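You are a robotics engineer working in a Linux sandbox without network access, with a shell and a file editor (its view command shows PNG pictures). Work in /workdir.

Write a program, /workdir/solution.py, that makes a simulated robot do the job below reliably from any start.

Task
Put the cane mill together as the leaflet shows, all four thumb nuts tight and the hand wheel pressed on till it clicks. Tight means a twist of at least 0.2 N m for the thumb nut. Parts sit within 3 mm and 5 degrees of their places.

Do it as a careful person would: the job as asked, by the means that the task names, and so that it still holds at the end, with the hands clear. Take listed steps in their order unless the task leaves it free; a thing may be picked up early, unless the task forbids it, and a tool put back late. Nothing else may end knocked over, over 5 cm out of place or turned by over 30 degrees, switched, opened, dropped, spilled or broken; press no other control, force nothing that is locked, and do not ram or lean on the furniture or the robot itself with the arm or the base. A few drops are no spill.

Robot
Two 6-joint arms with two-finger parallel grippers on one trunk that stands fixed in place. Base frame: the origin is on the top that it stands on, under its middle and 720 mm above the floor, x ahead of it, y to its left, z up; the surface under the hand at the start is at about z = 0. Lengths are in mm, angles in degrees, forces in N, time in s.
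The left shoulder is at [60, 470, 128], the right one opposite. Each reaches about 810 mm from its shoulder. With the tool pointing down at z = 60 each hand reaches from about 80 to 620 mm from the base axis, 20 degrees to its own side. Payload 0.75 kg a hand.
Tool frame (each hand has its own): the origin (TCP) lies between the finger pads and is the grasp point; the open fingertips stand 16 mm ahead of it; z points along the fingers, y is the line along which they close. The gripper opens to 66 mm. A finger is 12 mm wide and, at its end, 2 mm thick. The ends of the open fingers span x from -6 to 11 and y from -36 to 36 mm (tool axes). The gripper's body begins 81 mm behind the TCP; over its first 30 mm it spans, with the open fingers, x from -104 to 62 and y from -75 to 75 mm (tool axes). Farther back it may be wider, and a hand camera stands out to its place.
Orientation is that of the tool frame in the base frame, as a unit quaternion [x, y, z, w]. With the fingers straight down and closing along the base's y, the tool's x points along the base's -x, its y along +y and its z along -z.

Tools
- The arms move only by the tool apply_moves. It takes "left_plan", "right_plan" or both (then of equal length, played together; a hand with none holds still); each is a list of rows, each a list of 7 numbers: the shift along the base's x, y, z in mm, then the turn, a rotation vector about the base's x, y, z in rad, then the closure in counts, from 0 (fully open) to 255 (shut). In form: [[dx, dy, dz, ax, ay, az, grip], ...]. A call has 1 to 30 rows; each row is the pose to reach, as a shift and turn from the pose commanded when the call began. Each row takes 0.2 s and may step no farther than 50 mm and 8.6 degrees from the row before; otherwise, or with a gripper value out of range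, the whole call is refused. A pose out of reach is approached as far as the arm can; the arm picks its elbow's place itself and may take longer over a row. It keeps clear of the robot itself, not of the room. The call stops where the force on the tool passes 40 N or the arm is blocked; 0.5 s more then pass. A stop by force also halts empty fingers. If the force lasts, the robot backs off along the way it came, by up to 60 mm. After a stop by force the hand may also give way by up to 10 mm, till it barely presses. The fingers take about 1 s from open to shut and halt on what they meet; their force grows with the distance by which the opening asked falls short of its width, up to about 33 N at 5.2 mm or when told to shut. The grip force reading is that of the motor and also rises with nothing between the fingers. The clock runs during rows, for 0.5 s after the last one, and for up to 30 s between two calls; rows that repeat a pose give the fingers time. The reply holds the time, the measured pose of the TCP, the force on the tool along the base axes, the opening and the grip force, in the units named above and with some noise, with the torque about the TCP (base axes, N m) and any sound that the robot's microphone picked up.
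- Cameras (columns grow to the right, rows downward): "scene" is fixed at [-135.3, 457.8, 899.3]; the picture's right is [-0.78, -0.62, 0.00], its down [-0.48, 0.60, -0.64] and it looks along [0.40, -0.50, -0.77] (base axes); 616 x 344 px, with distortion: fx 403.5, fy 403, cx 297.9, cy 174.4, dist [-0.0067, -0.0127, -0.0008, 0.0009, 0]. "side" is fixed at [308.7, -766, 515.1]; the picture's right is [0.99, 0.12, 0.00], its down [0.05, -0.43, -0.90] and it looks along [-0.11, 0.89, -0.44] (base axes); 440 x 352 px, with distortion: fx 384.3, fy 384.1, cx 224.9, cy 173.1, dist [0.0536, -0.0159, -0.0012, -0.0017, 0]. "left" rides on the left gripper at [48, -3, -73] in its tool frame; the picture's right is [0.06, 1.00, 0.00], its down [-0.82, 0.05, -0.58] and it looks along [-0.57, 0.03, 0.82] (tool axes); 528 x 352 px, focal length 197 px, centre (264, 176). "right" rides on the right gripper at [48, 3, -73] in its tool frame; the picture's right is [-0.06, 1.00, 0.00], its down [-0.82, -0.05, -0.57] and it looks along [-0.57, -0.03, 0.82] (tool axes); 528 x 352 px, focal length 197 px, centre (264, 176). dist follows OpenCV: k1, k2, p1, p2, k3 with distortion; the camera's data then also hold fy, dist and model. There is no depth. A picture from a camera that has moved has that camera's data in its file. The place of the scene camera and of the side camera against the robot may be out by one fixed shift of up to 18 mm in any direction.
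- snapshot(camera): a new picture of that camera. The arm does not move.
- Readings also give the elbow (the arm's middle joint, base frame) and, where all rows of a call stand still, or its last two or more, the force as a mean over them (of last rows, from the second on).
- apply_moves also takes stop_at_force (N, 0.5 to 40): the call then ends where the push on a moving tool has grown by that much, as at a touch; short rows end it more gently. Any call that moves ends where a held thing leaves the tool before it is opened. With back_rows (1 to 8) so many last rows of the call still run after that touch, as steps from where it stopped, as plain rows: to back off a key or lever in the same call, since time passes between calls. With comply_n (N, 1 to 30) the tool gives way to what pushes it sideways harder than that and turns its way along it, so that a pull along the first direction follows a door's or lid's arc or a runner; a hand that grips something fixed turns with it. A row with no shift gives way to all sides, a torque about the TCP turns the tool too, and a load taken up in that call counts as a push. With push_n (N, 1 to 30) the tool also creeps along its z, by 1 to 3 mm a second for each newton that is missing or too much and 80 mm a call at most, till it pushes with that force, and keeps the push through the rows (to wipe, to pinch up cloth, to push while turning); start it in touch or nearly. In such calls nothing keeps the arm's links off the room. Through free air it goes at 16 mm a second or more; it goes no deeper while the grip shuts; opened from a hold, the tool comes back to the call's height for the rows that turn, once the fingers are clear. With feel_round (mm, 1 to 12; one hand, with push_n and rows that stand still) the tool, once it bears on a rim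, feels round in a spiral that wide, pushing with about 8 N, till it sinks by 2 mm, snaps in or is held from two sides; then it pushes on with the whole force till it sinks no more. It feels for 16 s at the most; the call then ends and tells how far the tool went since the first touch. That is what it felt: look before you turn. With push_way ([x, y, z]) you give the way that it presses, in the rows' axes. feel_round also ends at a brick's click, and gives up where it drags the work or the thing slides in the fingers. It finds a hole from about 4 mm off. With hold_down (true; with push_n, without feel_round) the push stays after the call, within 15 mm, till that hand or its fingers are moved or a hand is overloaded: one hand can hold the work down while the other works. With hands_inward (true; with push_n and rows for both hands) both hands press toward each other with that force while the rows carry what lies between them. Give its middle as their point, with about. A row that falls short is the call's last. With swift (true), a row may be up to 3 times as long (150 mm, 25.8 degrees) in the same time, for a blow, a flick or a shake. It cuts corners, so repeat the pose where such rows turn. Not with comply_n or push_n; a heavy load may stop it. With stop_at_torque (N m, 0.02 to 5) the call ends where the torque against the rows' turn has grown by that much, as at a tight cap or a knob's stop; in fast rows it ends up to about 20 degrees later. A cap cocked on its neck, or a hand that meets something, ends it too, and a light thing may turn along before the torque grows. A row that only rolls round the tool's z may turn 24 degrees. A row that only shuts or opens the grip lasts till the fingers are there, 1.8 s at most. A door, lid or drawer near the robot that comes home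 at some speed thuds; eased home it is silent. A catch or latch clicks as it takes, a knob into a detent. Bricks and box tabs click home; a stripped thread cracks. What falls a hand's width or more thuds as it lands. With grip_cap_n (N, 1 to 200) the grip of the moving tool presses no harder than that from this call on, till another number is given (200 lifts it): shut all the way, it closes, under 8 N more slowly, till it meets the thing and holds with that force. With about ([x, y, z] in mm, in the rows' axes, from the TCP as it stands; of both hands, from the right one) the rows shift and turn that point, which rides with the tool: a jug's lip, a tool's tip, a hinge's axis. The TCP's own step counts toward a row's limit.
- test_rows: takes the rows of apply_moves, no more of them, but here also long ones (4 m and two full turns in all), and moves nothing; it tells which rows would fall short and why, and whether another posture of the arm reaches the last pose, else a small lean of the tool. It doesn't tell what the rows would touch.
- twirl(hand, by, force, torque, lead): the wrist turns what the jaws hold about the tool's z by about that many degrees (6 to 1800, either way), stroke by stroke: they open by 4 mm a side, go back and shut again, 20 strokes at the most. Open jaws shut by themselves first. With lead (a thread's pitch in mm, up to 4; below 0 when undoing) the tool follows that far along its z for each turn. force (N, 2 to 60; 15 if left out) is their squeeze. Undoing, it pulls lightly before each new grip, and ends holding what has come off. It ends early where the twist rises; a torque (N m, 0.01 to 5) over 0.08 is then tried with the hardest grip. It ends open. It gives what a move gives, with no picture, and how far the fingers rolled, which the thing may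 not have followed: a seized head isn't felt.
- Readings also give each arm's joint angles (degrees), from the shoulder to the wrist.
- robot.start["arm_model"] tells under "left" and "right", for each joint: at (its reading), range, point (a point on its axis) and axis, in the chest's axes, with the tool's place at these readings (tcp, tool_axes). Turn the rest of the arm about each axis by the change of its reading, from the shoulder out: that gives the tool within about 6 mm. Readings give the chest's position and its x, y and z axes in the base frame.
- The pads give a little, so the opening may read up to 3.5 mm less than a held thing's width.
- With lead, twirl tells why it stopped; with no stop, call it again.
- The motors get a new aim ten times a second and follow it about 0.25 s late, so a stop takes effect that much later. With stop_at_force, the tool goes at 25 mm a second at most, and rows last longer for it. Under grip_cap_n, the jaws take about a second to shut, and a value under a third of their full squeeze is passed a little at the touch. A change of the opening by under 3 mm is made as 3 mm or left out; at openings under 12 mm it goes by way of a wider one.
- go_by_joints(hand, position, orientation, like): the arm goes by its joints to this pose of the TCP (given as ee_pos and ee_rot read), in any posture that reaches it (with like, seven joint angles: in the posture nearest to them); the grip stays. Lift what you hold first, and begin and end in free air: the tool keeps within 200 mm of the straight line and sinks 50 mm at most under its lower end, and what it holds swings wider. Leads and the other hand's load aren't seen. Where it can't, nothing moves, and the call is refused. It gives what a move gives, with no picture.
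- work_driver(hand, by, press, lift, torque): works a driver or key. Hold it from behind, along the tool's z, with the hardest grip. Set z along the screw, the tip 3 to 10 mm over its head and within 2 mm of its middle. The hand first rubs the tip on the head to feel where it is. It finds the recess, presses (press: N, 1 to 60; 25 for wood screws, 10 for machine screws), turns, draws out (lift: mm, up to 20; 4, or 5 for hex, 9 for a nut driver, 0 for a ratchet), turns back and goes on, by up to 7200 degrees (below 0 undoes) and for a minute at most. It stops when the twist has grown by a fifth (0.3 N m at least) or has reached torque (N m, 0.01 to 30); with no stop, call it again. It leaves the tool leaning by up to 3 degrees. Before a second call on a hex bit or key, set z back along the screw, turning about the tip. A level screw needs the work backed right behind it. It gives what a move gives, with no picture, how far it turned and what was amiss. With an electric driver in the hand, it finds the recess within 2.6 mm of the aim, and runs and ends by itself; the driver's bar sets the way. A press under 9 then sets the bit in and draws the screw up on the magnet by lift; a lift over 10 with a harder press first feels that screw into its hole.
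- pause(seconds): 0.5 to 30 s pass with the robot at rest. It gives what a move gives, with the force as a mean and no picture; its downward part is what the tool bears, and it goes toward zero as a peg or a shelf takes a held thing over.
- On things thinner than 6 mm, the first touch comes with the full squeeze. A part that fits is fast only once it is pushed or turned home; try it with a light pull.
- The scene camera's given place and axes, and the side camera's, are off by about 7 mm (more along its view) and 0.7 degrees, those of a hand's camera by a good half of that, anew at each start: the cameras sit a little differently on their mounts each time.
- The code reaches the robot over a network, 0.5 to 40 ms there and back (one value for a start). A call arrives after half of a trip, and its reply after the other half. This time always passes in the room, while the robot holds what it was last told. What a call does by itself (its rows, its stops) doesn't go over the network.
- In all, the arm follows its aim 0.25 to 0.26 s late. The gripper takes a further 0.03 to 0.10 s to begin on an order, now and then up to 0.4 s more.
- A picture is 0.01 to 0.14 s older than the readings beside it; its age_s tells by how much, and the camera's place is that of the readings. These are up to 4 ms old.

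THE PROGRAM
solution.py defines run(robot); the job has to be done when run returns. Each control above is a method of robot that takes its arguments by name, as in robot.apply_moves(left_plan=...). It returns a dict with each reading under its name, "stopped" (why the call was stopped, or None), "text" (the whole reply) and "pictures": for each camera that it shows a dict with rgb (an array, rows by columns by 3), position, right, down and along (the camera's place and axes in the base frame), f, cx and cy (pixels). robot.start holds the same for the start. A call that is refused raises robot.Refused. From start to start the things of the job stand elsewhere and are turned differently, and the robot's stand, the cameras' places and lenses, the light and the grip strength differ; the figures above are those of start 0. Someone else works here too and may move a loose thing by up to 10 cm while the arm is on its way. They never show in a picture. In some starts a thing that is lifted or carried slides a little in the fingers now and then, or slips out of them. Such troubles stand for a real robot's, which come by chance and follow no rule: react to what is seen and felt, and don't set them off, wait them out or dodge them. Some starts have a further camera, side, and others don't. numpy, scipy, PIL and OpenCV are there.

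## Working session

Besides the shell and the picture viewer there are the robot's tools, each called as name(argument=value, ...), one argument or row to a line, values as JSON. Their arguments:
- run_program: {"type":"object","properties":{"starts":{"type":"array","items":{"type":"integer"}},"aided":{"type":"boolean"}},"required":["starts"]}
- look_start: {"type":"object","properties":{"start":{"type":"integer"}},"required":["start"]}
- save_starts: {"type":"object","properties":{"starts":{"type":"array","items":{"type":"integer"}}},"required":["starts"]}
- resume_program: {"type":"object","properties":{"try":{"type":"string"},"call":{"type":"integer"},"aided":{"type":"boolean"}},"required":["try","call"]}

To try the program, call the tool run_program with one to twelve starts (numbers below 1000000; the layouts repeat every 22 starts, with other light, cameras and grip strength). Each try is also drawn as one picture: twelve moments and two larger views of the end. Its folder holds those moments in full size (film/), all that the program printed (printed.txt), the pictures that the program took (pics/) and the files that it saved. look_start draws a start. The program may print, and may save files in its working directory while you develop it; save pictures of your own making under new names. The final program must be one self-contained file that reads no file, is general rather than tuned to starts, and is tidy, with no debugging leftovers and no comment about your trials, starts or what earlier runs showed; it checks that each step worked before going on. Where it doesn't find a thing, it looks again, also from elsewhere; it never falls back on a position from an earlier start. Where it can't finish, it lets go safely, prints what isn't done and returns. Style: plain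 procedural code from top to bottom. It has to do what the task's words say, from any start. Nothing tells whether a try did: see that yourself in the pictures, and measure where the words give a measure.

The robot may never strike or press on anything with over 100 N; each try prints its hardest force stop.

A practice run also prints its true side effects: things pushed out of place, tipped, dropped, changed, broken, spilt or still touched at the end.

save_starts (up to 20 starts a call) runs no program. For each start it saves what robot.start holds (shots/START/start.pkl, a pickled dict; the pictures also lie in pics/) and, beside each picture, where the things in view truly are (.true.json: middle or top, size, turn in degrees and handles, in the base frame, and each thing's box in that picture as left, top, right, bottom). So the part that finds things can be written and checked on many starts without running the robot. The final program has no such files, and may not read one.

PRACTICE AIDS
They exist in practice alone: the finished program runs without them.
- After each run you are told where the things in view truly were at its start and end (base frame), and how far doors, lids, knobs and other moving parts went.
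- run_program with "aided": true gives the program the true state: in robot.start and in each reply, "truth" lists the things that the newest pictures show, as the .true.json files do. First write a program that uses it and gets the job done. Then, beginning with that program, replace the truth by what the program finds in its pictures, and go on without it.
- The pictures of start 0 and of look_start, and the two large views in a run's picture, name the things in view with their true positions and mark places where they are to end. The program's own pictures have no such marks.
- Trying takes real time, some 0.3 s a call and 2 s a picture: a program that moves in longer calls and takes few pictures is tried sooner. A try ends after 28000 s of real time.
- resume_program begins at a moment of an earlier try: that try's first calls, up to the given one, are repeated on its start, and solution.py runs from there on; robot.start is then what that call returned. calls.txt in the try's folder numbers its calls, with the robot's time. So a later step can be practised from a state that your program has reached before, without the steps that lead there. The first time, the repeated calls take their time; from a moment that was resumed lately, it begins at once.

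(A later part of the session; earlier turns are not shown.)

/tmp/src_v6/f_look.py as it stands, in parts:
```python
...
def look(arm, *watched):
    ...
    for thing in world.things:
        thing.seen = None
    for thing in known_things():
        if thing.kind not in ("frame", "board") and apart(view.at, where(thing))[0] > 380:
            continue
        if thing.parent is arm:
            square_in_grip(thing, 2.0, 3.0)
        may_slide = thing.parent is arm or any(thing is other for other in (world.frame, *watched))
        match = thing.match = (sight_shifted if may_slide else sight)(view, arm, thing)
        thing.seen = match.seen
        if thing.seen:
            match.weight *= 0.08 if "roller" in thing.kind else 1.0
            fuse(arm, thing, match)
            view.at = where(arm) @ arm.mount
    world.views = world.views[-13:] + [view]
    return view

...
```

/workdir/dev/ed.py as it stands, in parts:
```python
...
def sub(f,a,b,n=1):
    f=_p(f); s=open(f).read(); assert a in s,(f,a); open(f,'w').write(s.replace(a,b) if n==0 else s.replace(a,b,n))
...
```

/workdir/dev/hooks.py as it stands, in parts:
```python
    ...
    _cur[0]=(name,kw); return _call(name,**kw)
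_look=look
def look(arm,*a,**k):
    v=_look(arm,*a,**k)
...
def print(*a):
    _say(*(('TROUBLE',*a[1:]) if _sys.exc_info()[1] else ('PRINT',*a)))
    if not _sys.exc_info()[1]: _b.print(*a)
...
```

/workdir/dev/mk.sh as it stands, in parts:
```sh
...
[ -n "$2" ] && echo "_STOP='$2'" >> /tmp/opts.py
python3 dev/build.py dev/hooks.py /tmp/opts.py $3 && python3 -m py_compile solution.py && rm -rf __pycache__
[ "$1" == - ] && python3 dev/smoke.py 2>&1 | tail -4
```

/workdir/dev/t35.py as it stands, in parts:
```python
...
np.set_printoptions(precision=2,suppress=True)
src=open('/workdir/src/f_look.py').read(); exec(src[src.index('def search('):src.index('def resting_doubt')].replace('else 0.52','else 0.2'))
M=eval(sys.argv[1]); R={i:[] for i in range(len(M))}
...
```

View /workdir/runs/048_start77/film.png

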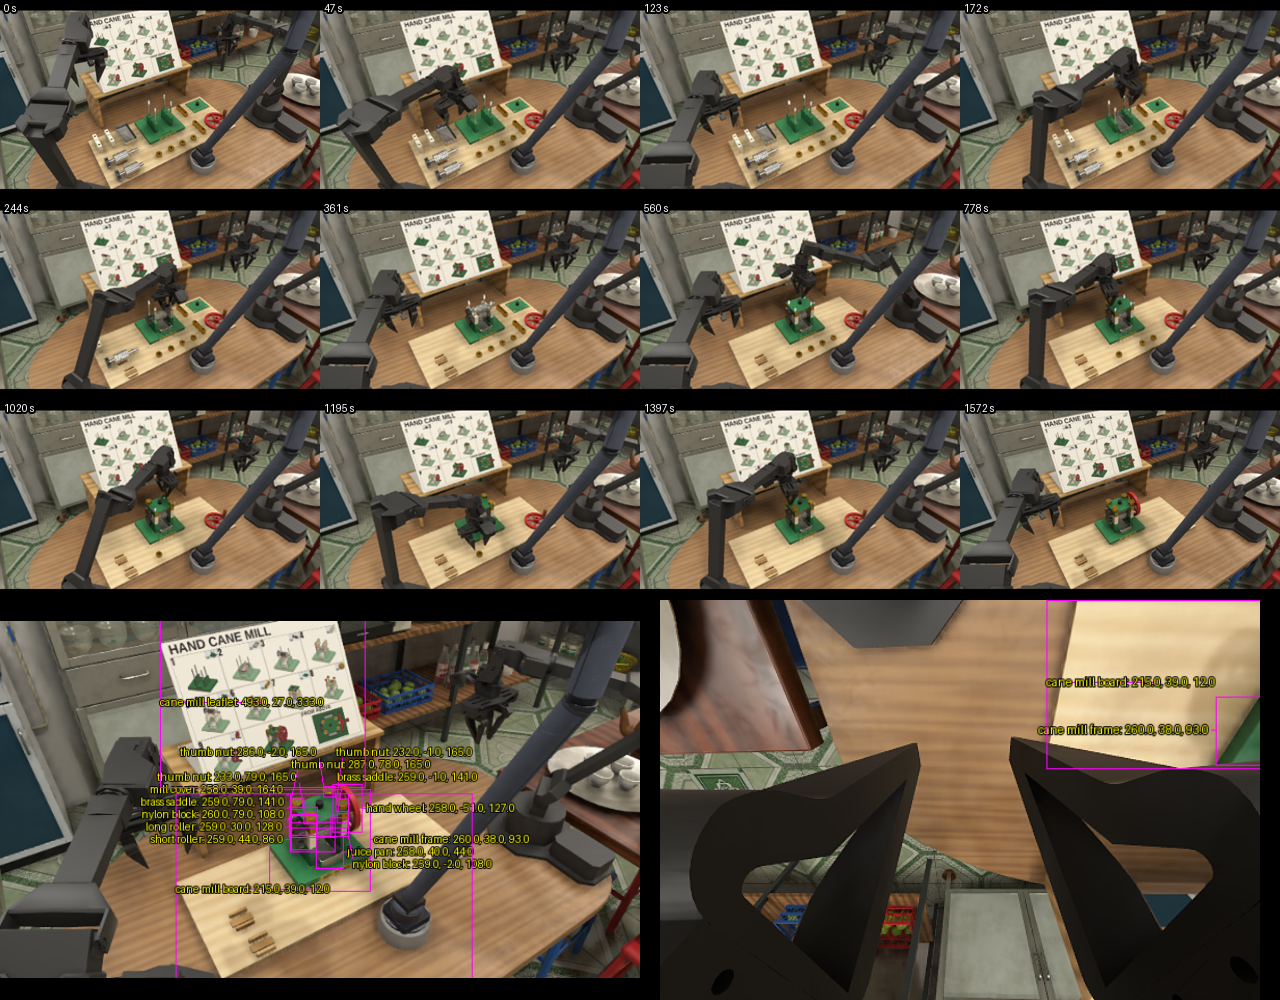

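```bash
cd /workdir; cat src/a_geo.py src/b_kin.py src/c_shapes.py
```

```text
"""Puts the hand cane mill together.

The hand cameras' pictures are matched with edge models of the parts. One Kalman filter turns the
matches into the places of the parts and the errors of the two arms. Grips and paths are chosen
against solid models, and each step is looked at before the next one begins.
Lengths are in mm; a pose is a 4 x 4 matrix; a step is a shift and a rotation vector.
"""
import functools
import itertools
from types import SimpleNamespace

import cv2
import numpy as np
from scipy.spatial import ConvexHull
from scipy.spatial.transform import Rotation

# ---------------------------------------------------------------- poses

X, Y, Z = np.eye(3)


def turn(vector):
    return Rotation.from_rotvec(vector).as_matrix()


def pose(point=(0, 0, 0), rotation=np.eye(3)):
    out = np.eye(4)
    out[:3, :3], out[:3, 3] = rotation, point
    return out


def shift(x, y, z):
    return pose((x, y, z))


def spin(axis, degrees):
    return pose(rotation=turn(np.asarray(axis) * np.radians(degrees)))


def inverse(a):
    return pose(-a[:3, :3].T @ a[:3, 3], a[:3, :3].T)


def place(a, points):
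    return np.asarray(points, float) @ a[:3, :3].T + a[:3, 3]


def unit(v):
    return v / np.maximum(np.linalg.norm(v, axis=-1, keepdims=True), 1e-9)


def nudge(a, step):
    """The pose a, shifted by step[:3] and turned about its own origin by step[3:]."""
    return pose(a[:3, 3] + step[:3], turn(step[3:]) @ a[:3, :3])


def gap(a, b):
    """The step that nudges pose a onto pose b."""
    return np.r_[b[:3, 3] - a[:3, 3], Rotation.from_matrix(b[:3, :3] @ a[:3, :3].T).as_rotvec()]


def apart(a, b):
    """Distance and angle in degrees between two poses."""
    step = gap(a, b)
    return np.linalg.norm(step[:3]), np.degrees(np.linalg.norm(step[3:]))


def spread(mm, degrees):
    """The covariance of a step, from its standard deviations."""
    return np.diag(np.r_[np.ones(3) * mm, np.radians(np.ones(3) * degrees)] ** 2)


DOWN = spin(Y, 180)
# ---------------------------------------------------------------- the arms' geometry

HANDS = ("left", "right")
SIDE = {"left": 1, "right": -1}
SHOULDER = {"left": np.array([60.0, 470.0, 128.0]), "right": np.array([60.0, -470.0, 128.0])}
UPPER_ARM, FOREARM, HAND = np.array([59.55, 0.0, 300.0]), 300.0, 199.8
JOINT_AXES = (Z, Y, Y, Z, Y, Z)
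JOINT_LIMITS = np.radians([76.9, 104, 178, 174, 125, 174])
JOINT_LINKS = (0 * Z, 0 * Z, UPPER_ARM, FOREARM * Z, 0 * Z, 0 * Z)


def chain(hand, joints):
    """The tool's pose, and the place and axis of each joint, for six joint angles in rad."""
    at, points, axes = pose(SHOULDER[hand]), [], []
    for link, axis, rotation in zip(JOINT_LINKS, JOINT_AXES, turn(np.array(JOINT_AXES) * joints[:, None])):
        at = at @ pose(link, rotation)
        points.append(at[:3, 3])
        axes.append(at[:3, :3] @ axis)
    return at @ shift(0, 0, HAND), np.array(points), np.array(axes)


def joints_for(hand, tools):
    """Joint angles for one tool pose or an array of them, with the elbow up and the wrist bent forward."""
    wrist = tools[..., :3, 3] - HAND * tools[..., :3, 2] - SHOULDER[hand]
    upper, far = np.linalg.norm(UPPER_ARM), np.linalg.norm(wrist, axis=-1)
    bend = np.arccos(np.clip((far ** 2 - upper ** 2 - FOREARM ** 2) / (2 * upper * FOREARM), -1, 1))
    waist = np.arctan2(wrist[..., 1], wrist[..., 0])
    lean = np.arccos(wrist[..., 2] / far) - np.arctan2(FOREARM * np.sin(bend), upper + FOREARM * np.cos(bend))
    forearm = turn(np.outer(waist, Z)) @ turn(np.outer(lean + bend, Y))
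    rest = forearm.reshape(tools[..., :3, :3].shape).swapaxes(-1, -2) @ tools[..., :3, :3]
    skew = np.arctan2(UPPER_ARM[0], UPPER_ARM[2])
    return np.stack([waist, lean - skew, bend + skew, np.arctan2(rest[..., 1, 2], rest[..., 0, 2]),
                     np.arccos(np.clip(rest[..., 2, 2], -1, 1)), np.arctan2(rest[..., 2, 1], -rest[..., 2, 0])], axis=-1)


def strain(hand, joints):
    """A cost that grows as the joints near their limits, and is infinite beyond them."""
    waist, _, elbow, roll, pitch, spindle = np.moveaxis(np.degrees(joints), -1, 0)
    margins = np.stack([(76.4 + SIDE[hand] * waist) / 7, (elbow - 33) / 20, (165 - elbow) / 15, (155 - abs(roll)) / 20,
                        (pitch - 15) / 20, (122 - pitch) / 8, (168 - abs(spindle)) / 25])
    return np.where(margins.min(axis=0) < 0, np.inf, 2 * (np.maximum(1 - margins, 0) ** 2).sum(axis=0))
# ---------------------------------------------------------------- shapes
# An edge point is a place, a tangent and a radius: with a radius, it is the flank of a rod
# about that place. A solid is convex. Round things have their axis along z.

def line(a, b, radius=0.0):
    a, b = np.array(a, float), np.array(b, float)
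    count = max(2, round(np.linalg.norm(b - a) / 4))
    points = a + (b - a) * (np.arange(count)[:, None] + 0.5) / count
    return np.column_stack([points, np.tile(unit(b - a), (count, 1)), np.full(count, radius)])


def outline(corners):
    return np.vstack([line(a, b) for a, b in zip(corners, np.roll(corners, 1, axis=0))])


def circle(radius, z, x=0, y=0, count=12):
    angle = 2 * np.pi * np.arange(count) / count
    return np.column_stack([x + radius * np.cos(angle), y + radius * np.sin(angle), np.full(count, z)])


def oblong(xs, ys, z):
    (x0, x1), (y0, y1) = [v if isinstance(v, tuple) else (-v, v) for v in (xs, ys)]
    return np.array([[x0, y0, z], [x1, y0, z], [x1, y1, z], [x0, y1, z]], float)


def ring(radius, z, x=0, y=0):
    points = circle(radius, z, x, y, round(8 + 1.2 * radius))
    return np.column_stack([points, unit(np.cross(Z, points - [x, y, z])), np.zeros(len(points))])


def flanks(radius, z0, z1, x=0, y=0):
    return np.vstack([line((x, y, z0), (x, y, z1), side * radius) for side in (-1, 1)])


def uprights(xs, ys, z0, z1):
    return np.vstack([line(a, b) for a, b in zip(oblong(xs, ys, z0), oblong(xs, ys, z1))])


def notched(x, ys, z):
    return np.vstack([outline(oblong(xs, ys, z)) for xs in ((-x, -NOTCH), (NOTCH, x))])


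def prism(bottom, top):
    """The faces of the solid between two loops of corners, and points along its edges."""
    faces = np.unique(ConvexHull(np.vstack([bottom, top])).equations.round(4), axis=0)
    edges = np.vstack([outline(bottom), outline(top)] + [line(a, b) for a, b in zip(bottom, top)])
    return faces, np.vstack([bottom, top, edges[:, :3]])


def box(xs, ys, z0, z1):
    return prism(oblong(xs, ys, z0), oblong(xs, ys, z1))


def rod(radius, z0, z1, x=0, y=0):
    return prism(circle(radius, z0, x, y), circle(radius, z1, x, y))


def tube(inner, outer, z0, z1, every):
    """The solids of a tube, each so many degrees of it."""
    loops = [place(spin(Z, angle), [[inner, 0, z0], [outer, 0, z0], [outer, 0, z1], [inner, 0, z1]])
             for angle in range(0, 361, every)]
    return [prism(a, b) for a, b in zip(loops, loops[1:])]


def make_shape(solids, edges=(np.zeros((0, 7)),)):
    most, pieces = max(len(faces) for faces, _ in solids), [points for _, points in solids]
    skin = np.vstack(pieces)
    skin = skin[np.unique((skin / 4).round(), axis=0, return_index=True)[1]]
    core = np.vstack([0.7 * points + 0.3 * points.mean(axis=0) for points in pieces])
    low, high = skin.min(axis=0), skin.max(axis=0)
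    return SimpleNamespace(faces=np.array([np.resize(faces, (most, 4)) for faces, _ in solids]), pieces=pieces,
                           skin=skin, core=core[np.linspace(0, len(core) - 1, 41).astype(int)], edges=np.vstack(edges),
                           low=low, high=high, middle=(low + high) / 2, radius=np.linalg.norm(high - low) / 2)


BOARD_TOP = 12.0
STUDS = [(x, y) for x in (27, -27) for y in (40, -40)]
BASE_TOP, CHEEK_TOP, STUD_TOP, NOTCH = 19.5, 75.0, 162.0, 6.6


def frame_shape():
    solids = [box(75, 95, 0, BASE_TOP)]
    edges = [outline(oblong(74.8, 94.8, BASE_TOP)), outline(oblong(73.3, 93.6, 1.1))]
    for ys in ((32.2, 47.6), (-47.6, -32.2)):
        solids.append(box(40, ys, BASE_TOP, CHEEK_TOP))
        edges += [notched(39.8, ys, CHEEK_TOP), uprights(39.8, ys, BASE_TOP, CHEEK_TOP),
                  outline(oblong(39.8, ys, BASE_TOP))]
    for x, y in STUDS:
        solids.append(rod(3.9, CHEEK_TOP, STUD_TOP, x, y))
        edges += [flanks(3.85, CHEEK_TOP, STUD_TOP - 1, x, y), ring(3.1, STUD_TOP, x, y)]
    return make_shape(solids, edges)


def bar_shape(x, y, height, notches):
    edges = [uprights(x, y, 0, height)]
    for z in (0, height):
        edges += [notched(x, y, z) if z in notches else outline(oblong(x, y, z)), ring(4.35, z, -27), ring(4.35, z, 27)]
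    for z, side in itertools.product(notches, (-y, y)):
        arc = ring(NOTCH, side, 0, z)[:, [0, 2, 1, 3, 5, 4, 6]]
        edges.append(arc[(arc[:, 2] > 1) & (arc[:, 2] < height - 1)])
    return make_shape([box(x, y, 0, height)], edges)


def pan_shape(*loops):
    edges = []
    for x, y, z in loops:
        edges += [line((6 - x, side * y, z), (x - 6, side * y, z)) for side in (-1, 1)]
        edges += [line((side * x, 6 - y, z), (side * x, y - 6, z)) for side in (-1, 1)]
    walls = [box(xs, 29.8, 0, 23.6) for xs in ((-58, -56.3), (56.3, 58))]
    walls += [box(58, ys, 0, 23.6) for ys in ((-29.8, -28.2), (28.2, 29.8))]
    return make_shape(walls + [box(58, 29.8, 0, 1.5)], edges)


def roller_shape(*ends):
    pieces = [(18.9, -27.6, 27.6), (5.85, 27.6, 51.2), (5.85, -51.7, -27.6), *ends]
    edges = [flanks(*piece) for piece in pieces] + [ring(21.5, 51.2), ring(21.5, 62.4)]
    edges += [ring(radius, z) for radius, *heights in (pieces[0], *ends) for z in heights]
    edges.append(ring(5.85, -51.7))
    return make_shape([rod(*piece) for piece in pieces + [(21, 51.2, 62.4)]], edges)


def cover_shape():
    edges = [outline(oblong(40.3, 49.6, 3.2)), ring(8.35, 3.2), ring(8.35, 21.3), flanks(8.35, 3.2, 21.3)]
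    edges += [ring(4.7, 3.2, x, y) for x, y in STUDS]
    return make_shape([box(40.3, 49.6, 0, 3.2), rod(8.35, 3.2, 21.3)], edges)


def nut_shape():
    edges = [ring(radius, z) for radius, z in ((12.85, 16.3), (12.85, 5.8), (4.1, 16.3), (4.1, 0), (7, 0))]
    edges += [flanks(12.85, 5.8, 16.3), flanks(7, 0, 5.8)]
    return make_shape(tube(4.1, 12.85, 5.8, 16.3, 36) + tube(4.1, 7, 0, 5.8, 60), edges)


def wheel_shape():
    edges = [ring(radius, z) for radius in (44.8, 55.9) for z in (2.4, 13.3)]
    edges += [ring(13.9, 24.7), ring(5.8, 24.7), flanks(13.9, 13, 24.7),
              flanks(8.3, 21, 56, 0, -50), ring(8.3, 56, 0, -50)]
    solids = tube(44.8, 55.9, 2.4, 13.3, 20)
    for angle in range(-90, 270, 72):
        low, high = [place(spin(Z, angle), oblong((14, 45), 4, z)) for z in (3, 10)]
        solids.append(prism(low, high))
        edges += [line(high[0], high[1]), line(high[2], high[3])]
    return make_shape(solids + [rod(13.9, 0, 24.7), rod(8.3, 13, 58, 0, -50)], edges)


def finger_solids(opening, side):
    tip, knee, root = [oblong(xs, (side * (opening / 2 + inner), side * (opening / 2 + outer)), z)
                       for xs, inner, outer, z in (((-1.6, 8.2), 0, 2.2, 16), ((-24, 23), 5, 27, -45),
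                                                   ((-24, 23), 7, 40, -74))]
    return [prism(tip, knee), prism(knee, root)]


@functools.cache
def gripper_shape(opening):
    """The gripper in its tool's axes: rail, camera, bracket, motors and fingers."""
    plate = [np.array([[x, side * y, z] for side in (1, -1) for x, y in ((23.5, 76), (-22, 76), (-44, 15))[::side]])
             for z in (-110, -89)]
    solids = [box((-22, 21), 76, -89, -74), prism(*plate), box((40, 62), 13, -95, -74), box((-112, -60), 23, -136, -95),
              box((-60, -35), 15, -136, -110), box(29, 29, -136, -123), box((-37, 14), 19, -136, -110),
              box(38, 38, -220, -136)]
    return make_shape(solids + finger_solids(opening, -1) + finger_solids(opening, 1))


def finger_outline(opening):
    """The rail, and the edges of the fingers as their own camera sees them."""
    corners = np.array([[-21.5, 5.5, -39.7], [-1.6, 0.05, 15.8], [8.1, 0.05, 15.8],
                        [8.1, 2.0, 15.8], [15.4, 17.1, -19.7]]) + Y * opening / 2
    edges = [line(*corners[i:i + 2] * [1, side, 1]) for side in (-1, 1) for i in (0, 1, 3)]
    return make_shape([box(22, 53, -108, -81)], edges)


SHAPES = {
    "board": make_shape([box(135, 320, -BOARD_TOP, 0)], [outline(oblong(135, 320, 0))]),
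    "frame": frame_shape(),
    "pan": pan_shape((58.2, 29.5, 22.5), (56, 29.2, 0)),
    "short roller": roller_shape(),
    "long roller": roller_shape((8.6, -59.8, -51.7), (5.5, -79.4, -59.8)),
    "block": bar_shape(40, 8.05, 42.3, (0, 42.3)),
    "saddle": bar_shape(39.7, 7.8, 24, (0,)),
    "cover": cover_shape(),
    "nut": nut_shape(),
    "wheel": wheel_shape(),
}
# From close by, the pan also shows the inner edges of its rim and of its floor.
CLOSE_SHAPES = {**SHAPES, "pan": pan_shape((58.2, 30.1, 23.7), (56, 28, 24), (57, 29.5, 0.5), (55.5, 27.5, 2.5))}
COLOURS = {"frame": "green", "pan": "steel", "short roller": "steel", "long roller": "steel", "block": "nylon",
           "saddle": "brass", "cover": "green", "nut": "brass", "wheel": "red"}


def heights_over(shape, points):
    """How far each point lies outside each face of each solid."""
    return np.moveaxis(shape.faces[..., :3] @ points.T, -1, 0) + shape.faces[..., 3]


def shadowed(shape, at, eye, points, grown=-0.45):
    """Which of the points the shape, grown by that much, hides from the eye."""
    eye, points = place(inverse(at), eye), place(inverse(at), points)
    near = np.linalg.norm(np.cross(unit(points - eye), shape.middle - eye), axis=1) < shape.radius
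    first, last = heights_over(shape, eye[None]) - grown, heights_over(shape, points[near]) - grown
    crossing = first / (first - last + 1e-12)
    enters = np.where(last < first, crossing, 0).max(axis=2)
    leaves = np.where(last >= first, crossing, 1).min(axis=2)
    near[near] = (np.maximum(enters, 0) < np.minimum(leaves, 1)).any(axis=1)
    return near


def room_between(a, b, enough=30.0):
    """The free distance between two (shape, pose) pairs, up to enough; below 0 they overlap."""
    for (shape, at), (other, other_at) in ((a, b), (b, a)):
        points = place(inverse(at) @ other_at, other.skin)
        points = points[((points > shape.low - enough) & (points < shape.high + enough)).all(axis=1)]
        if len(points):
            enough = min(enough, max(heights_over(shape, points).max(axis=2).min(), -2.0))
    return enough
```

```bash
cd /workdir; cat src/d_belief.py src/e_vision.py; cat dev/build.py
```

```text
# ---------------------------------------------------------------- what is known
# Each unknown has six places in the filter's covariance. An arm has four unknowns: the offsets of
# its joints, the set of its base, the seat of its camera, and a slack that fades as it moves.
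# A thing has one: its pose on its parent, which is the room (None), the frame or an arm.

world = SimpleNamespace(robot=None, reply=None, arms={}, things=[], frame=None, board=None, views=[], fixtures=[],
                        heard="", covariance=np.zeros((0, 0)), chance=np.random.default_rng(0))
SLACK = spread(0.8, 0.15)
PINCH = np.array([3.3, 0, 10])


def add_unknown(covariance):
    size = len(world.covariance)
    world.covariance = np.pad(world.covariance, (0, 6))
    world.covariance[size:, size:] = covariance
    return slice(size, size + 6)


def forget(slot, covariance):
    world.covariance[slot], world.covariance[:, slot] = 0, 0
    world.covariance[slot, slot] = covariance


def loosen(thing, covariance):
    world.covariance[thing.slot, thing.slot] += covariance


def need(condition, trouble):
    if not condition:
        raise RuntimeError(trouble)


def tool_reading(reply, hand):
    return pose(reply[hand + "_ee_pos"], Rotation.from_quat(reply[hand + "_ee_rot"]).as_matrix())


def camera_reading(picture):
    u, _, v = np.linalg.svd(np.column_stack([picture["right"], picture["down"], picture["along"]]))
    return pose(picture["position"], u @ v)


def add_arm(hand, start):
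    reading = tool_reading(start, hand)
    world.arms[hand] = SimpleNamespace(
        hand=hand, reading=reading, opening=start[hand + "_gripper_width"], grip=0,
        aimed=reading[:3, :3], lead=np.zeros(6),
        offsets=np.zeros(6), offsets_slot=add_unknown(np.diag(np.radians([1.0, 1.5, 2.0, 3.0, 3.0, 3.0]) ** 2)),
        base=pose(SHOULDER[hand]), base_slot=add_unknown(spread(3.0, 0.5)),
        slack=np.zeros(6), slack_slot=add_unknown(SLACK),
        mount=inverse(reading) @ camera_reading(start["pictures"][hand]), mount_slot=add_unknown(spread(4.0, 0.5)))


def add_thing(kind, at, covariance):
    thing = SimpleNamespace(kind=kind, shape=CLOSE_SHAPES[kind], parent=None, local=at, slot=add_unknown(covariance),
                            seen=None, lost=False)
    world.things.append(thing)
    return thing


def known_things():
    """The things that aren't lost, nor on a lost frame."""
    return [thing for thing in world.things if not thing.lost and not getattr(thing.parent, "lost", False)]


def is_arm(node):
    return hasattr(node, "hand")


def take_readings(reply):
    world.reply = reply
    for hand, arm in world.arms.items():
        reading = tool_reading(reply, hand)
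        mm, degrees = apart(arm.reading, reading)
        kept = np.exp(-mm / 150 - degrees / 60)
        arm.reading, arm.opening, arm.slack = reading, reply[hand + "_gripper_width"], arm.slack * kept
        world.covariance[arm.slack_slot] *= kept
        world.covariance[:, arm.slack_slot] *= kept
        world.covariance[arm.slack_slot, arm.slack_slot] += (1 - kept ** 2) * SLACK


def true_chain(arm, joints):
    """As chain, with the arm's errors."""
    footing = arm.base @ pose(-SHOULDER[arm.hand])
    tool, points, axes = chain(arm.hand, joints + arm.offsets)
    return nudge(footing @ tool, arm.slack), place(footing, points), axes @ footing[:3, :3].T


def joints_now(arm):
    return joints_for(arm.hand, arm.reading)


def joints_at(arm, tools):
    """The joint readings at which the tool truly has this pose, or each of these."""
    tools = np.array(tools)
    tools[..., :3, 3] -= arm.slack[:3]
    tools[..., :3, :3] = turn(-arm.slack[3:]) @ tools[..., :3, :3]
    return joints_for(arm.hand, pose(SHOULDER[arm.hand]) @ inverse(arm.base) @ tools) - arm.offsets


def where(node):
    """The true pose of a thing, or of an arm's tool."""
    if node is None:
        return np.eye(4)
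    if is_arm(node):
        return true_chain(node, joints_now(node))[0]
    return where(node.parent) @ node.local


def attach(thing, parent, covariance):
    thing.local, thing.parent = inverse(where(parent)) @ where(thing), parent
    forget(thing.slot, covariance)


def lever(point, pivot, axes=np.eye(3)):
    """Carries a step about the pivot, given in these axes, over to the point."""
    return np.block([[axes, np.cross(axes.T, point - pivot).T], [np.zeros((3, 3)), axes]])


def square_in_grip(thing, mm, degrees):
    """The pads hold a thing square and midway between them; it may slide and turn along them by about so much."""
    ideal = inverse(thing.grip.at)
    free = lever(ideal[:3, 3], PINCH)[:, [0, 2, 3, 4]] * [mm, mm, thing.grip.skew[1, 2], np.radians(degrees)]
    if thing.kind not in ("pan", "block", "saddle"):
        free = np.column_stack([free, np.r_[0, 0, 0, np.radians(degrees) * ideal[:3, 2]]])
    weights = np.array([1, 1, 1, 30, 30, 30])
    step = free @ np.linalg.lstsq(free * weights[:, None], gap(ideal, thing.local) * weights, rcond=None)[0]
    thing.local = nudge(ideal, step)
    tilt = lever(thing.local[:3, 3], PINCH)
    forget(thing.slot, free @ free.T + tilt @ spread(0.4, [0.3, 0.3, 0.7]) @ tilt.T)


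def sway(node, point):
    """The step of a point that rides on the node, for a change in each unknown."""
    if node is None:
        return np.zeros((6, len(world.covariance)))
    if not is_arm(node):
        out = sway(node.parent, point)
        out[:, node.slot] = lever(point, where(node)[:3, 3], where(node.parent)[:3, :3])
        return out
    out = sway(None, point)
    tool, points, axes = true_chain(node, joints_now(node))
    out[:, node.offsets_slot] = np.vstack([np.cross(axes, point - points).T, axes.T])
    out[:, node.base_slot] = lever(point, node.base[:3, 3])
    out[:, node.slack_slot] = lever(point, tool[:3, 3])
    return out


def sway_seen(arm, node):
    """As sway, for the node's origin and as the arm's camera sees it."""
    point, tool = where(node)[:3, 3], where(arm)
    out = sway(node, point) - sway(arm, point)
    out[:, arm.mount_slot] = -lever(point, (tool @ arm.mount)[:3, 3], tool[:3, :3])
    return out


def correct(change):
    for arm in world.arms.values():
        arm.offsets, arm.slack = arm.offsets + change[arm.offsets_slot], arm.slack + change[arm.slack_slot]
        arm.base, arm.mount = nudge(arm.base, change[arm.base_slot]), nudge(arm.mount, change[arm.mount_slot])
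    for thing in world.things:
        thing.local = nudge(thing.local, change[thing.slot])


def fuse(arm, node, match):
    """Takes in that the arm's camera saw the node as the match tells."""
    in_camera, change = inverse(where(arm) @ arm.mount) @ match.unbiased, np.zeros(len(world.covariance))
    for _ in range(3):
        effect = sway_seen(arm, node)
        missed = gap(where(node), where(arm) @ arm.mount @ in_camera) + effect @ change
        linked = world.covariance @ effect.T
        gain = linked @ np.linalg.solve(np.eye(6) + match.weight @ effect @ linked, match.weight)
        correct(gain @ missed - change)
        change = gain @ missed
    world.covariance -= gain @ linked.T
    world.covariance = (world.covariance + world.covariance.T) / 2
# ---------------------------------------------------------------- matching shapes with pictures

def make_view(arm, picture):
    rgb = np.asarray(picture["rgb"])
    lab = cv2.cvtColor(cv2.GaussianBlur(rgb.astype("f4"), (0, 0), 0.6) / 255, cv2.COLOR_RGB2Lab)
    weighted = lab * np.float32([1.0, 1.3, 1.3])
    view = SimpleNamespace(arm=arm, joints=joints_now(arm), at=where(arm) @ arm.mount,
                           focal=picture["f"], size=np.array(rgb.shape[1::-1]),
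                           centre=np.array([picture["cx"], picture["cy"]]) - 0.5, rgb=rgb,
                           dx=cv2.Scharr(weighted, -1, 1, 0, scale=1 / 32),
                           dy=cv2.Scharr(weighted, -1, 0, 1, scale=1 / 32),
                           colours=colour_maps(lab), fingers=np.zeros(rgb.shape[:2], bool))
    view.edge_maps = edge_maps(view)
    return view


def colour_maps(lab):
    """For each material, how much each pixel looks like it. The wood in the picture sets the scale."""
    light = lab[..., 0]
    red, yellow = lab[..., 1] / (light + 16), lab[..., 2] / (light + 16)
    wood = yellow[(yellow > 0.15) & (yellow < 0.45) & (red > -0.05) & (red < 0.2) & (light > 40)]
    yellow = yellow / (np.median(wood) if len(wood) > 500 else 0.28)
    grey, glare = abs(red) < 0.09, 0.5 * (light > 96)
    maps = {"green": red < -0.17, "red": red > 0.27, "brass": np.maximum((yellow > 1.5) & (abs(red) < 0.25), glare),
            "steel": grey & (yellow < 0.5) & (light > 22),
            "nylon": (grey & (light > 45)) * np.interp(yellow, [0.45, 0.6, 0.8, 0.9], [1, 0.4, 0.4, 0])}
    return {colour: values.astype("f2") for colour, values in maps.items()}


def silhouette(view, pieces, at):
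    """The pixels that these convex pieces cover, and a few more around them."""
    mask = np.zeros(view.size[::-1], "u1")
    for points in pieces:
        points = place(at, points[place(inverse(view.at) @ at, points)[:, 2] > 4])
        if len(points):
            cv2.fillConvexPoly(mask, cv2.convexHull(project(view, points).round().astype("i4")), 1)
    return cv2.dilate(mask, np.ones((7, 7))) > 0


def edge_maps(view):
    """For eight directions, how near each pixel is to an edge across that direction."""
    maps = []
    for angle in np.arange(8) * np.pi / 8:
        cos, sin = np.float32(np.cos(angle)), np.float32(np.sin(angle))
        across = np.linalg.norm(cos * view.dx + sin * view.dy, axis=2)
        along = np.linalg.norm(cos * view.dy - sin * view.dx, axis=2)
        edge = np.maximum(across - 1.5 * along, 0) ** 2
        edge = cv2.GaussianBlur(cv2.dilate(edge / (edge + 9), np.ones((3, 3))), (0, 0), 1.6)
        maps.append(edge - 0.7 * cv2.blur(edge, (31, 31)))
    return np.array(maps, "f2")


def project(view, points):
    seen = place(inverse(view.at), points)
    return seen[..., :2] / np.maximum(seen[..., 2:], 1) * view.focal + view.centre


def pixel_of(view, pixels):
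    """Row and column indices for pixels, kept within the picture."""
    pixels = np.clip(pixels, 0, view.size - 1).round().astype(int)
    return pixels[..., 1], pixels[..., 0]


def edge_score(view, pixels, normals):
    """For each set of pixels, how well it lies on edges with these normals."""
    directions = np.round(np.arctan2(normals[:, 1], normals[:, 0]) * 8 / np.pi).astype(int) % 8
    return view.edge_maps[(directions, *pixel_of(view, pixels))].mean(axis=-1, dtype="f4")


def in_sight(view, points, blinds):
    """Which points are in the picture and behind neither the fingers nor one of the (shape, pose) blinds."""
    pixels = project(view, points)
    free = ((pixels > 3) & (pixels < view.size - 4)).all(axis=1) & ~view.fingers[pixel_of(view, pixels)]
    free &= (points - view.at[:3, 3]) @ view.at[:3, 2] > 15
    for shape, at in blinds:
        if free.any():
            free[free] = ~shadowed(shape, at, view.at[:3, 3], points[free])
    return free


def edges_in_sight(view, shape, at, blinds):
    """The shape's visible edge points, in its own axes, and their edges' normals in the picture."""
    points, tangents, radii = shape.edges[:, :3], shape.edges[:, 3:6], shape.edges[:, 6:]
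    sight = place(inverse(at), view.at[:3, 3]) - points
    square = sight - tangents * (sight * tangents).sum(axis=1, keepdims=True)
    sine = np.minimum(abs(radii) / (np.linalg.norm(square, axis=1, keepdims=True) + 1e-9), 1)
    points = points + radii * np.sqrt(1 - sine ** 2) * np.cross(tangents, unit(square)) + abs(radii) * sine * unit(square)
    keep = in_sight(view, place(at, points), [(shape, at)] + blinds) & (abs((unit(sight) * tangents).sum(axis=1)) < 0.96)
    keep[keep] = ~shadowed(shape, at, view.at[:3, 3], place(at, points[keep] + 9 * unit(sight[keep])), 0.4)
    run = unit(project(view, place(at, points[keep] + tangents[keep])) - project(view, place(at, points[keep])))
    return points[keep], run[:, ::-1] * [-1, 1]


def slopes(view, at, points, normals):
    """How far each point moves along its normal in the picture, for a step of the pose."""
    seen = place(inverse(view.at) @ at, points)
    pull = np.column_stack([normals, -(normals * seen[:, :2]).sum(axis=1) / seen[:, 2]]) * view.focal / seen[:, 2:]
    pull = pull @ view.at[:3, :3].T
    return np.hstack([pull, np.cross(points @ at[:3, :3].T, pull)])


def edges_across(view, pixels, normals, reach):
    """Offsets and strengths of the picture's edges along each normal."""
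    offsets, runs = np.arange(-reach, reach + 0.1, 0.5), normals[:, ::-1] * [1, -1]
    spots = (pixels[:, None] + offsets[:, None] * normals[:, None]).astype("f4")
    dx, dy = [sum(cv2.remap(image, spots + np.float32(side * runs[:, None]), None, cv2.INTER_LINEAR)
                  for side in (-1, 0, 1)) / 3 for image in (view.dx, view.dy)]
    across = np.linalg.norm(dx * normals[:, None, :1] + dy * normals[:, None, 1:], axis=2)
    along = np.linalg.norm(dx * runs[:, None, :1] + dy * runs[:, None, 1:], axis=2)
    before, here, after = across[:, :-2], across[:, 1:-1], across[:, 2:]
    peak = (here > before) & (here >= after) & (along[:, 1:-1] < 0.6 * here)
    offsets = offsets[1:-1] + peak * 0.25 * (before - after) / np.minimum(before - 2 * here + after, -1e-6)
    return offsets, peak * here ** 2 / (here ** 2 + 2.0 ** 2) * (1 + here / 40)


def refine(view, shape, at, blinds, expected, covariance, blur):
    """Draws the shape onto the nearest edges, from a blur of that many pixels down to a sharp match."""
    prior = np.linalg.inv(covariance)
    for width in (blur, 1.0):
        points, normals = edges_in_sight(view, shape, at, blinds)
        if len(points) < 10:
            return SimpleNamespace(at=at, count=0, quality=0.0, merit=0.0)
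        pixels = project(view, place(at, points))
        offsets, strengths = edges_across(view, pixels, normals, np.ceil(2.5 * width))
        for sigma in np.geomspace(width, max(0.7, width / 3), 7):
            misses = offsets - ((project(view, place(at, points)) - pixels) * normals).sum(axis=1, keepdims=True)
            shares = strengths * np.exp(-0.5 * (misses / sigma) ** 2)
            support = shares.sum(axis=1)
            misses, trust = (shares * misses).sum(axis=1) / (support + 1e-9), support / (support + 0.25)
            slope = slopes(view, at, points, normals)
            weighted = slope.T * trust / max(sigma, 0.7) ** 2 * 40 / (40 + 0.3 * len(points))
            weight, pull = weighted @ slope, weighted @ misses
            at = nudge(at, np.linalg.solve(weight + prior, 1.4 * pull + prior @ gap(at, expected)))
    strayed = gap(expected, at)
    unbiased = nudge(at, np.linalg.solve(weight + 1e-3 * prior, prior @ strayed))
    return SimpleNamespace(at=at, unbiased=unbiased, weight=weight, count=len(points), quality=trust.mean(),
                           merit=(trust - 0.3).sum() - 0.3 * strayed @ prior @ strayed)


def match_shape(view, shape, expected, covariance, blinds):
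    """The best match of a shape that is near the expected pose, as near as the covariance tells."""
    points, normals = edges_in_sight(view, shape, expected, blinds)
    if len(points) < 10:
        return SimpleNamespace(at=expected, count=0, quality=0.0, merit=0.0)
    slope = slopes(view, expected, points, normals)
    doubt = np.sqrt(((slope @ covariance) * slope).sum(axis=1).mean())
    starts = [expected]
    if doubt > 1.5:
        some = slice(None, None, 1 + len(points) // 200)
        steps = world.chance.multivariate_normal(np.zeros(6), 1.5 * covariance, int(min(40 * doubt ** 2, 4000)))
        moved = (points[some] @ expected[:3, :3].T) @ turn(steps[:, 3:]).transpose(0, 2, 1)
        pixels = project(view, moved + (expected[:3, 3] + steps[:, :3])[:, None])
        scores = edge_score(view, pixels, normals[some])
        for _ in range(2 if doubt < 4 else 5):
            best = scores.argmax()
            starts.append(nudge(expected, steps[best]))
            scores[np.linalg.norm(pixels - pixels[best], axis=2).mean(axis=1) < 3] = -1
    blur = np.clip(doubt, 1.2, 3.0)
    return max((refine(view, shape, at, blinds, expected, covariance, blur) for at in starts), key=lambda m: m.merit)
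import glob,sys
def build(extra=(),out='/workdir/solution.py'):
    parts=[open(f).read().strip('\n') for f in sorted(glob.glob('/workdir/src/?_*.py'))]+[open(f).read() for f in extra]
    open(out,'w').write('\n\n\n'.join(parts)+'\n')
if __name__=='__main__': build(sys.argv[1:])
```

```bash
cd /workdir; grep -n "\.rgb\|\.match\b" src/*.py; cd dev; python3 - <<'E'
from ed import *
sub('f_look.py',"match = thing.match = (sight_shifted","match = (sight_shifted")
sub('e_vision.py',"""                           centre=np.array([picture["cx"], picture["cy"]]) - 0.5, rgb=rgb,
""","""                           centre=np.array([picture["cx"], picture["cy"]]) - 0.5,
""")
s=open('hooks.py').read()
s=s.replace("_look=look\n","""_mv=make_view
def make_view(arm,picture):
    v=_mv(arm,picture); v.rgb=np.asarray(picture['rgb']); return v
def _keep(name):
    f=globals()[name]
    def g(view,arm,thing):
        thing.match=f(view,arm,thing); return thing.match
    globals()[name]=g
_keep('sight'); _keep('sight_shifted')
_look=look
""")
open('hooks.py','w').write(s)
E
cd ..; cat dev/ed.py; dev/mk.sh -; python3 dev/build.py; awk 'length>125' solution.py | wc -l;  awk 'length>120' solution.py | wc -l; python3 -m pyflakes solution.py 2>&1 | head; dev/mk.sh -
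```

```text
src/f_look.py:89:        match = thing.match = (sight_shifted if may_slide else sight)(view, arm, thing)
src/i_find.py:18:        fuse(arm, world.frame, found.match)
def _p(f): return f if '/' in f else '/workdir/src/'+(f if f.endswith('.py') else f+'.py')
def sub(f,a,b,n=1):
    f=_p(f); s=open(f).read(); assert a in s,(f,a); open(f,'w').write(s.replace(a,b) if n==0 else s.replace(a,b,n))
def between(f,a,b,new):
    f=_p(f); s=open(f).read(); i=s.index(a); j=s.index(b,i) if b else len(s); open(f,'w').write(s[:i]+new+s[j:])
undefined: set()
smoke ok []
2
22
python3.13: No module named pyflakes
undefined: set()
smoke ok []
```

```bash
cd /workdir; grep -n '.\{121,\}' src/*.py; python3 - <<'E'
import ast,glob,re,collections
s='\n'.join(open(f).read() for f in sorted(glob.glob('src/?_*.py')))
t=ast.parse(s)
defs=[n.name for n in ast.walk(t) if isinstance(n,ast.FunctionDef)]
loads=collections.Counter(n.id for n in ast.walk(t) if isinstance(n,ast.Name) and isinstance(n.ctx,ast.Load))
print('unused defs',[d for d in defs if not loads[d]])
print('unused globals',[n.id for st in t.body for n in ast.walk(st) if isinstance(st,ast.Assign) and isinstance(n,ast.Name) and isinstance(n.ctx,ast.Store) and not loads[n.id]])
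for f in ast.walk(t):
    if isinstance(f,ast.FunctionDef):
        L={n.id for n in ast.walk(f) if isinstance(n,ast.Name) and isinstance(n.ctx,ast.Load)}
        S={n.id for n in ast.walk(f) if isinstance(n,ast.Name) and isinstance(n.ctx,ast.Store)}|{a.arg for a in f.args.args}
        if S-L-{'_'}: print(f.name,S-L-{'_'})
attrsL=collections.Counter(n.attr for n in ast.walk(t) if isinstance(n,ast.Attribute) and isinstance(n.ctx,ast.Load))
kw={k.arg for n in ast.walk(t) if isinstance(n,ast.Call) and getattr(n.func,'id','')=='SimpleNamespace' for k in n.keywords}
print('unused attrs',[k for k in kw if not attrsL[k]])
E
```

```text
src/b_kin.py:33:                     np.arccos(np.clip(rest[..., 2, 2], -1, 1)), np.arctan2(rest[..., 2, 1], -rest[..., 2, 0])], axis=-1)
src/e_vision.py:87:    points = points + radii * np.sqrt(1 - sine ** 2) * np.cross(tangents, unit(square)) + abs(radii) * sine * unit(square)
src/e_vision.py:88:    keep = in_sight(view, place(at, points), [(shape, at)] + blinds) & (abs((unit(sight) * tangents).sum(axis=1)) < 0.96)
src/f_look.py:4:    return [spin(Z, yaw) @ spin(Y, pitch) @ spin(X, roll) for roll, pitch, yaw in itertools.product(rolls, pitches, yaws)]
src/f_look.py:47:        coloured = thing.parent is arm or thing is world.frame or colour_share(view, thing.kind, match.at, blinds) > 0.25
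src/f_look.py:145:    blobs = (cv2.GaussianBlur(blobs, (0, 0), min(radius / 9, 8)) - 0.7 * cv2.GaussianBlur(blobs, (0, 0), radius / 3)).ravel()
src/f_look.py:204:    return spread([mm, mm, 1.5], [1.5, 1.5, degrees]) if "roller" in kind else spread([mm, mm, 0.2], [0.1, 0.1, degrees])
src/g_move.py:81:    aims = [aim] + [chain(arm.hand, joints)[0] for joints in np.clip(path + sag + leads, -JOINT_LIMITS, JOINT_LIMITS)[1:]]
src/g_move.py:93:    call("go_by_joints", hand=arm.hand, position=arm.reading[:3, 3].tolist(), like=world.reply[arm.hand + "_joint angles"],
src/g_move.py:98:    """Turns the last joint alone, pace degrees a row, and advances along its axis. Tells whether it went all the way."""
src/g_move.py:173:    """Lists of corners from start to end: straight for the tool, for the joints, with the arm raised, then at random."""
src/h_plan.py:55:                   for grip in grips_at([(x, y, 17.5)], from_above(180), range(-45, 46, 15), 1.5)] + GRIPS["pan"], (0,)),
src/h_plan.py:96:    if abs(grip.skew[1, 3]) > 5 and rooms([(thing.shape, shift(0, 0, 8) @ tool @ inverse(grip.at))], others, 1).min() < 0:
src/h_plan.py:104:    return np.array([strain_along(arm, tools, ABOVE * Z) + [[grip.cost] for grip in grips] for arm in world.arms.values()])
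src/h_plan.py:140:        if len(found) < 120 and which not in found and np.isfinite(crowded(world.arms[HANDS[hand]], grips[which], spot)):
src/h_plan.py:154:    spots = [board @ shift(x, y, 0) for x in range(-90, 91, 20) for y in range(-240, 241, 20) if abs(y) > 100 or x < -30]
src/h_plan.py:171:             + (lifting_costs(spots, seconds) + placing_costs(goals, seconds, away).min(axis=2, keepdims=True)).min(axis=(0, 1))
src/i_find.py:41:    costs = np.array([strain_along(arm, tools, 10 * Z) for arm in arms]) + np.linalg.norm(tools[:, :3, 3] - point, axis=1) / 50
src/i_find.py:50:            costs += 3 * np.maximum(tools[:, :3, 0] @ tools[index, :3, 0], 0) + 2 * (np.arange(len(arms)) != hand)[:, None]
src/j_task.py:130:            step.arm, step.grip, step.seat = plan.arm, plan.grip, pose(-step.drop * step.out) @ inverse(frame) @ plan.goal
src/k_nuts.py:87:        return where(world.frame) @ shift(0, end + distance, 117) @ spin(X, 90) @ spin(Z, angle) @ shift(-PINCH[0], 0, -16)
src/k_nuts.py:111:    call("apply_moves", **{hand + "_plan": [[0, 0, 0, 0, 0, 0, 255]] * 8 for hand in HANDS}, push_n=6, hands_inward=True)
unused defs []
unused globals []
unused attrs []
```

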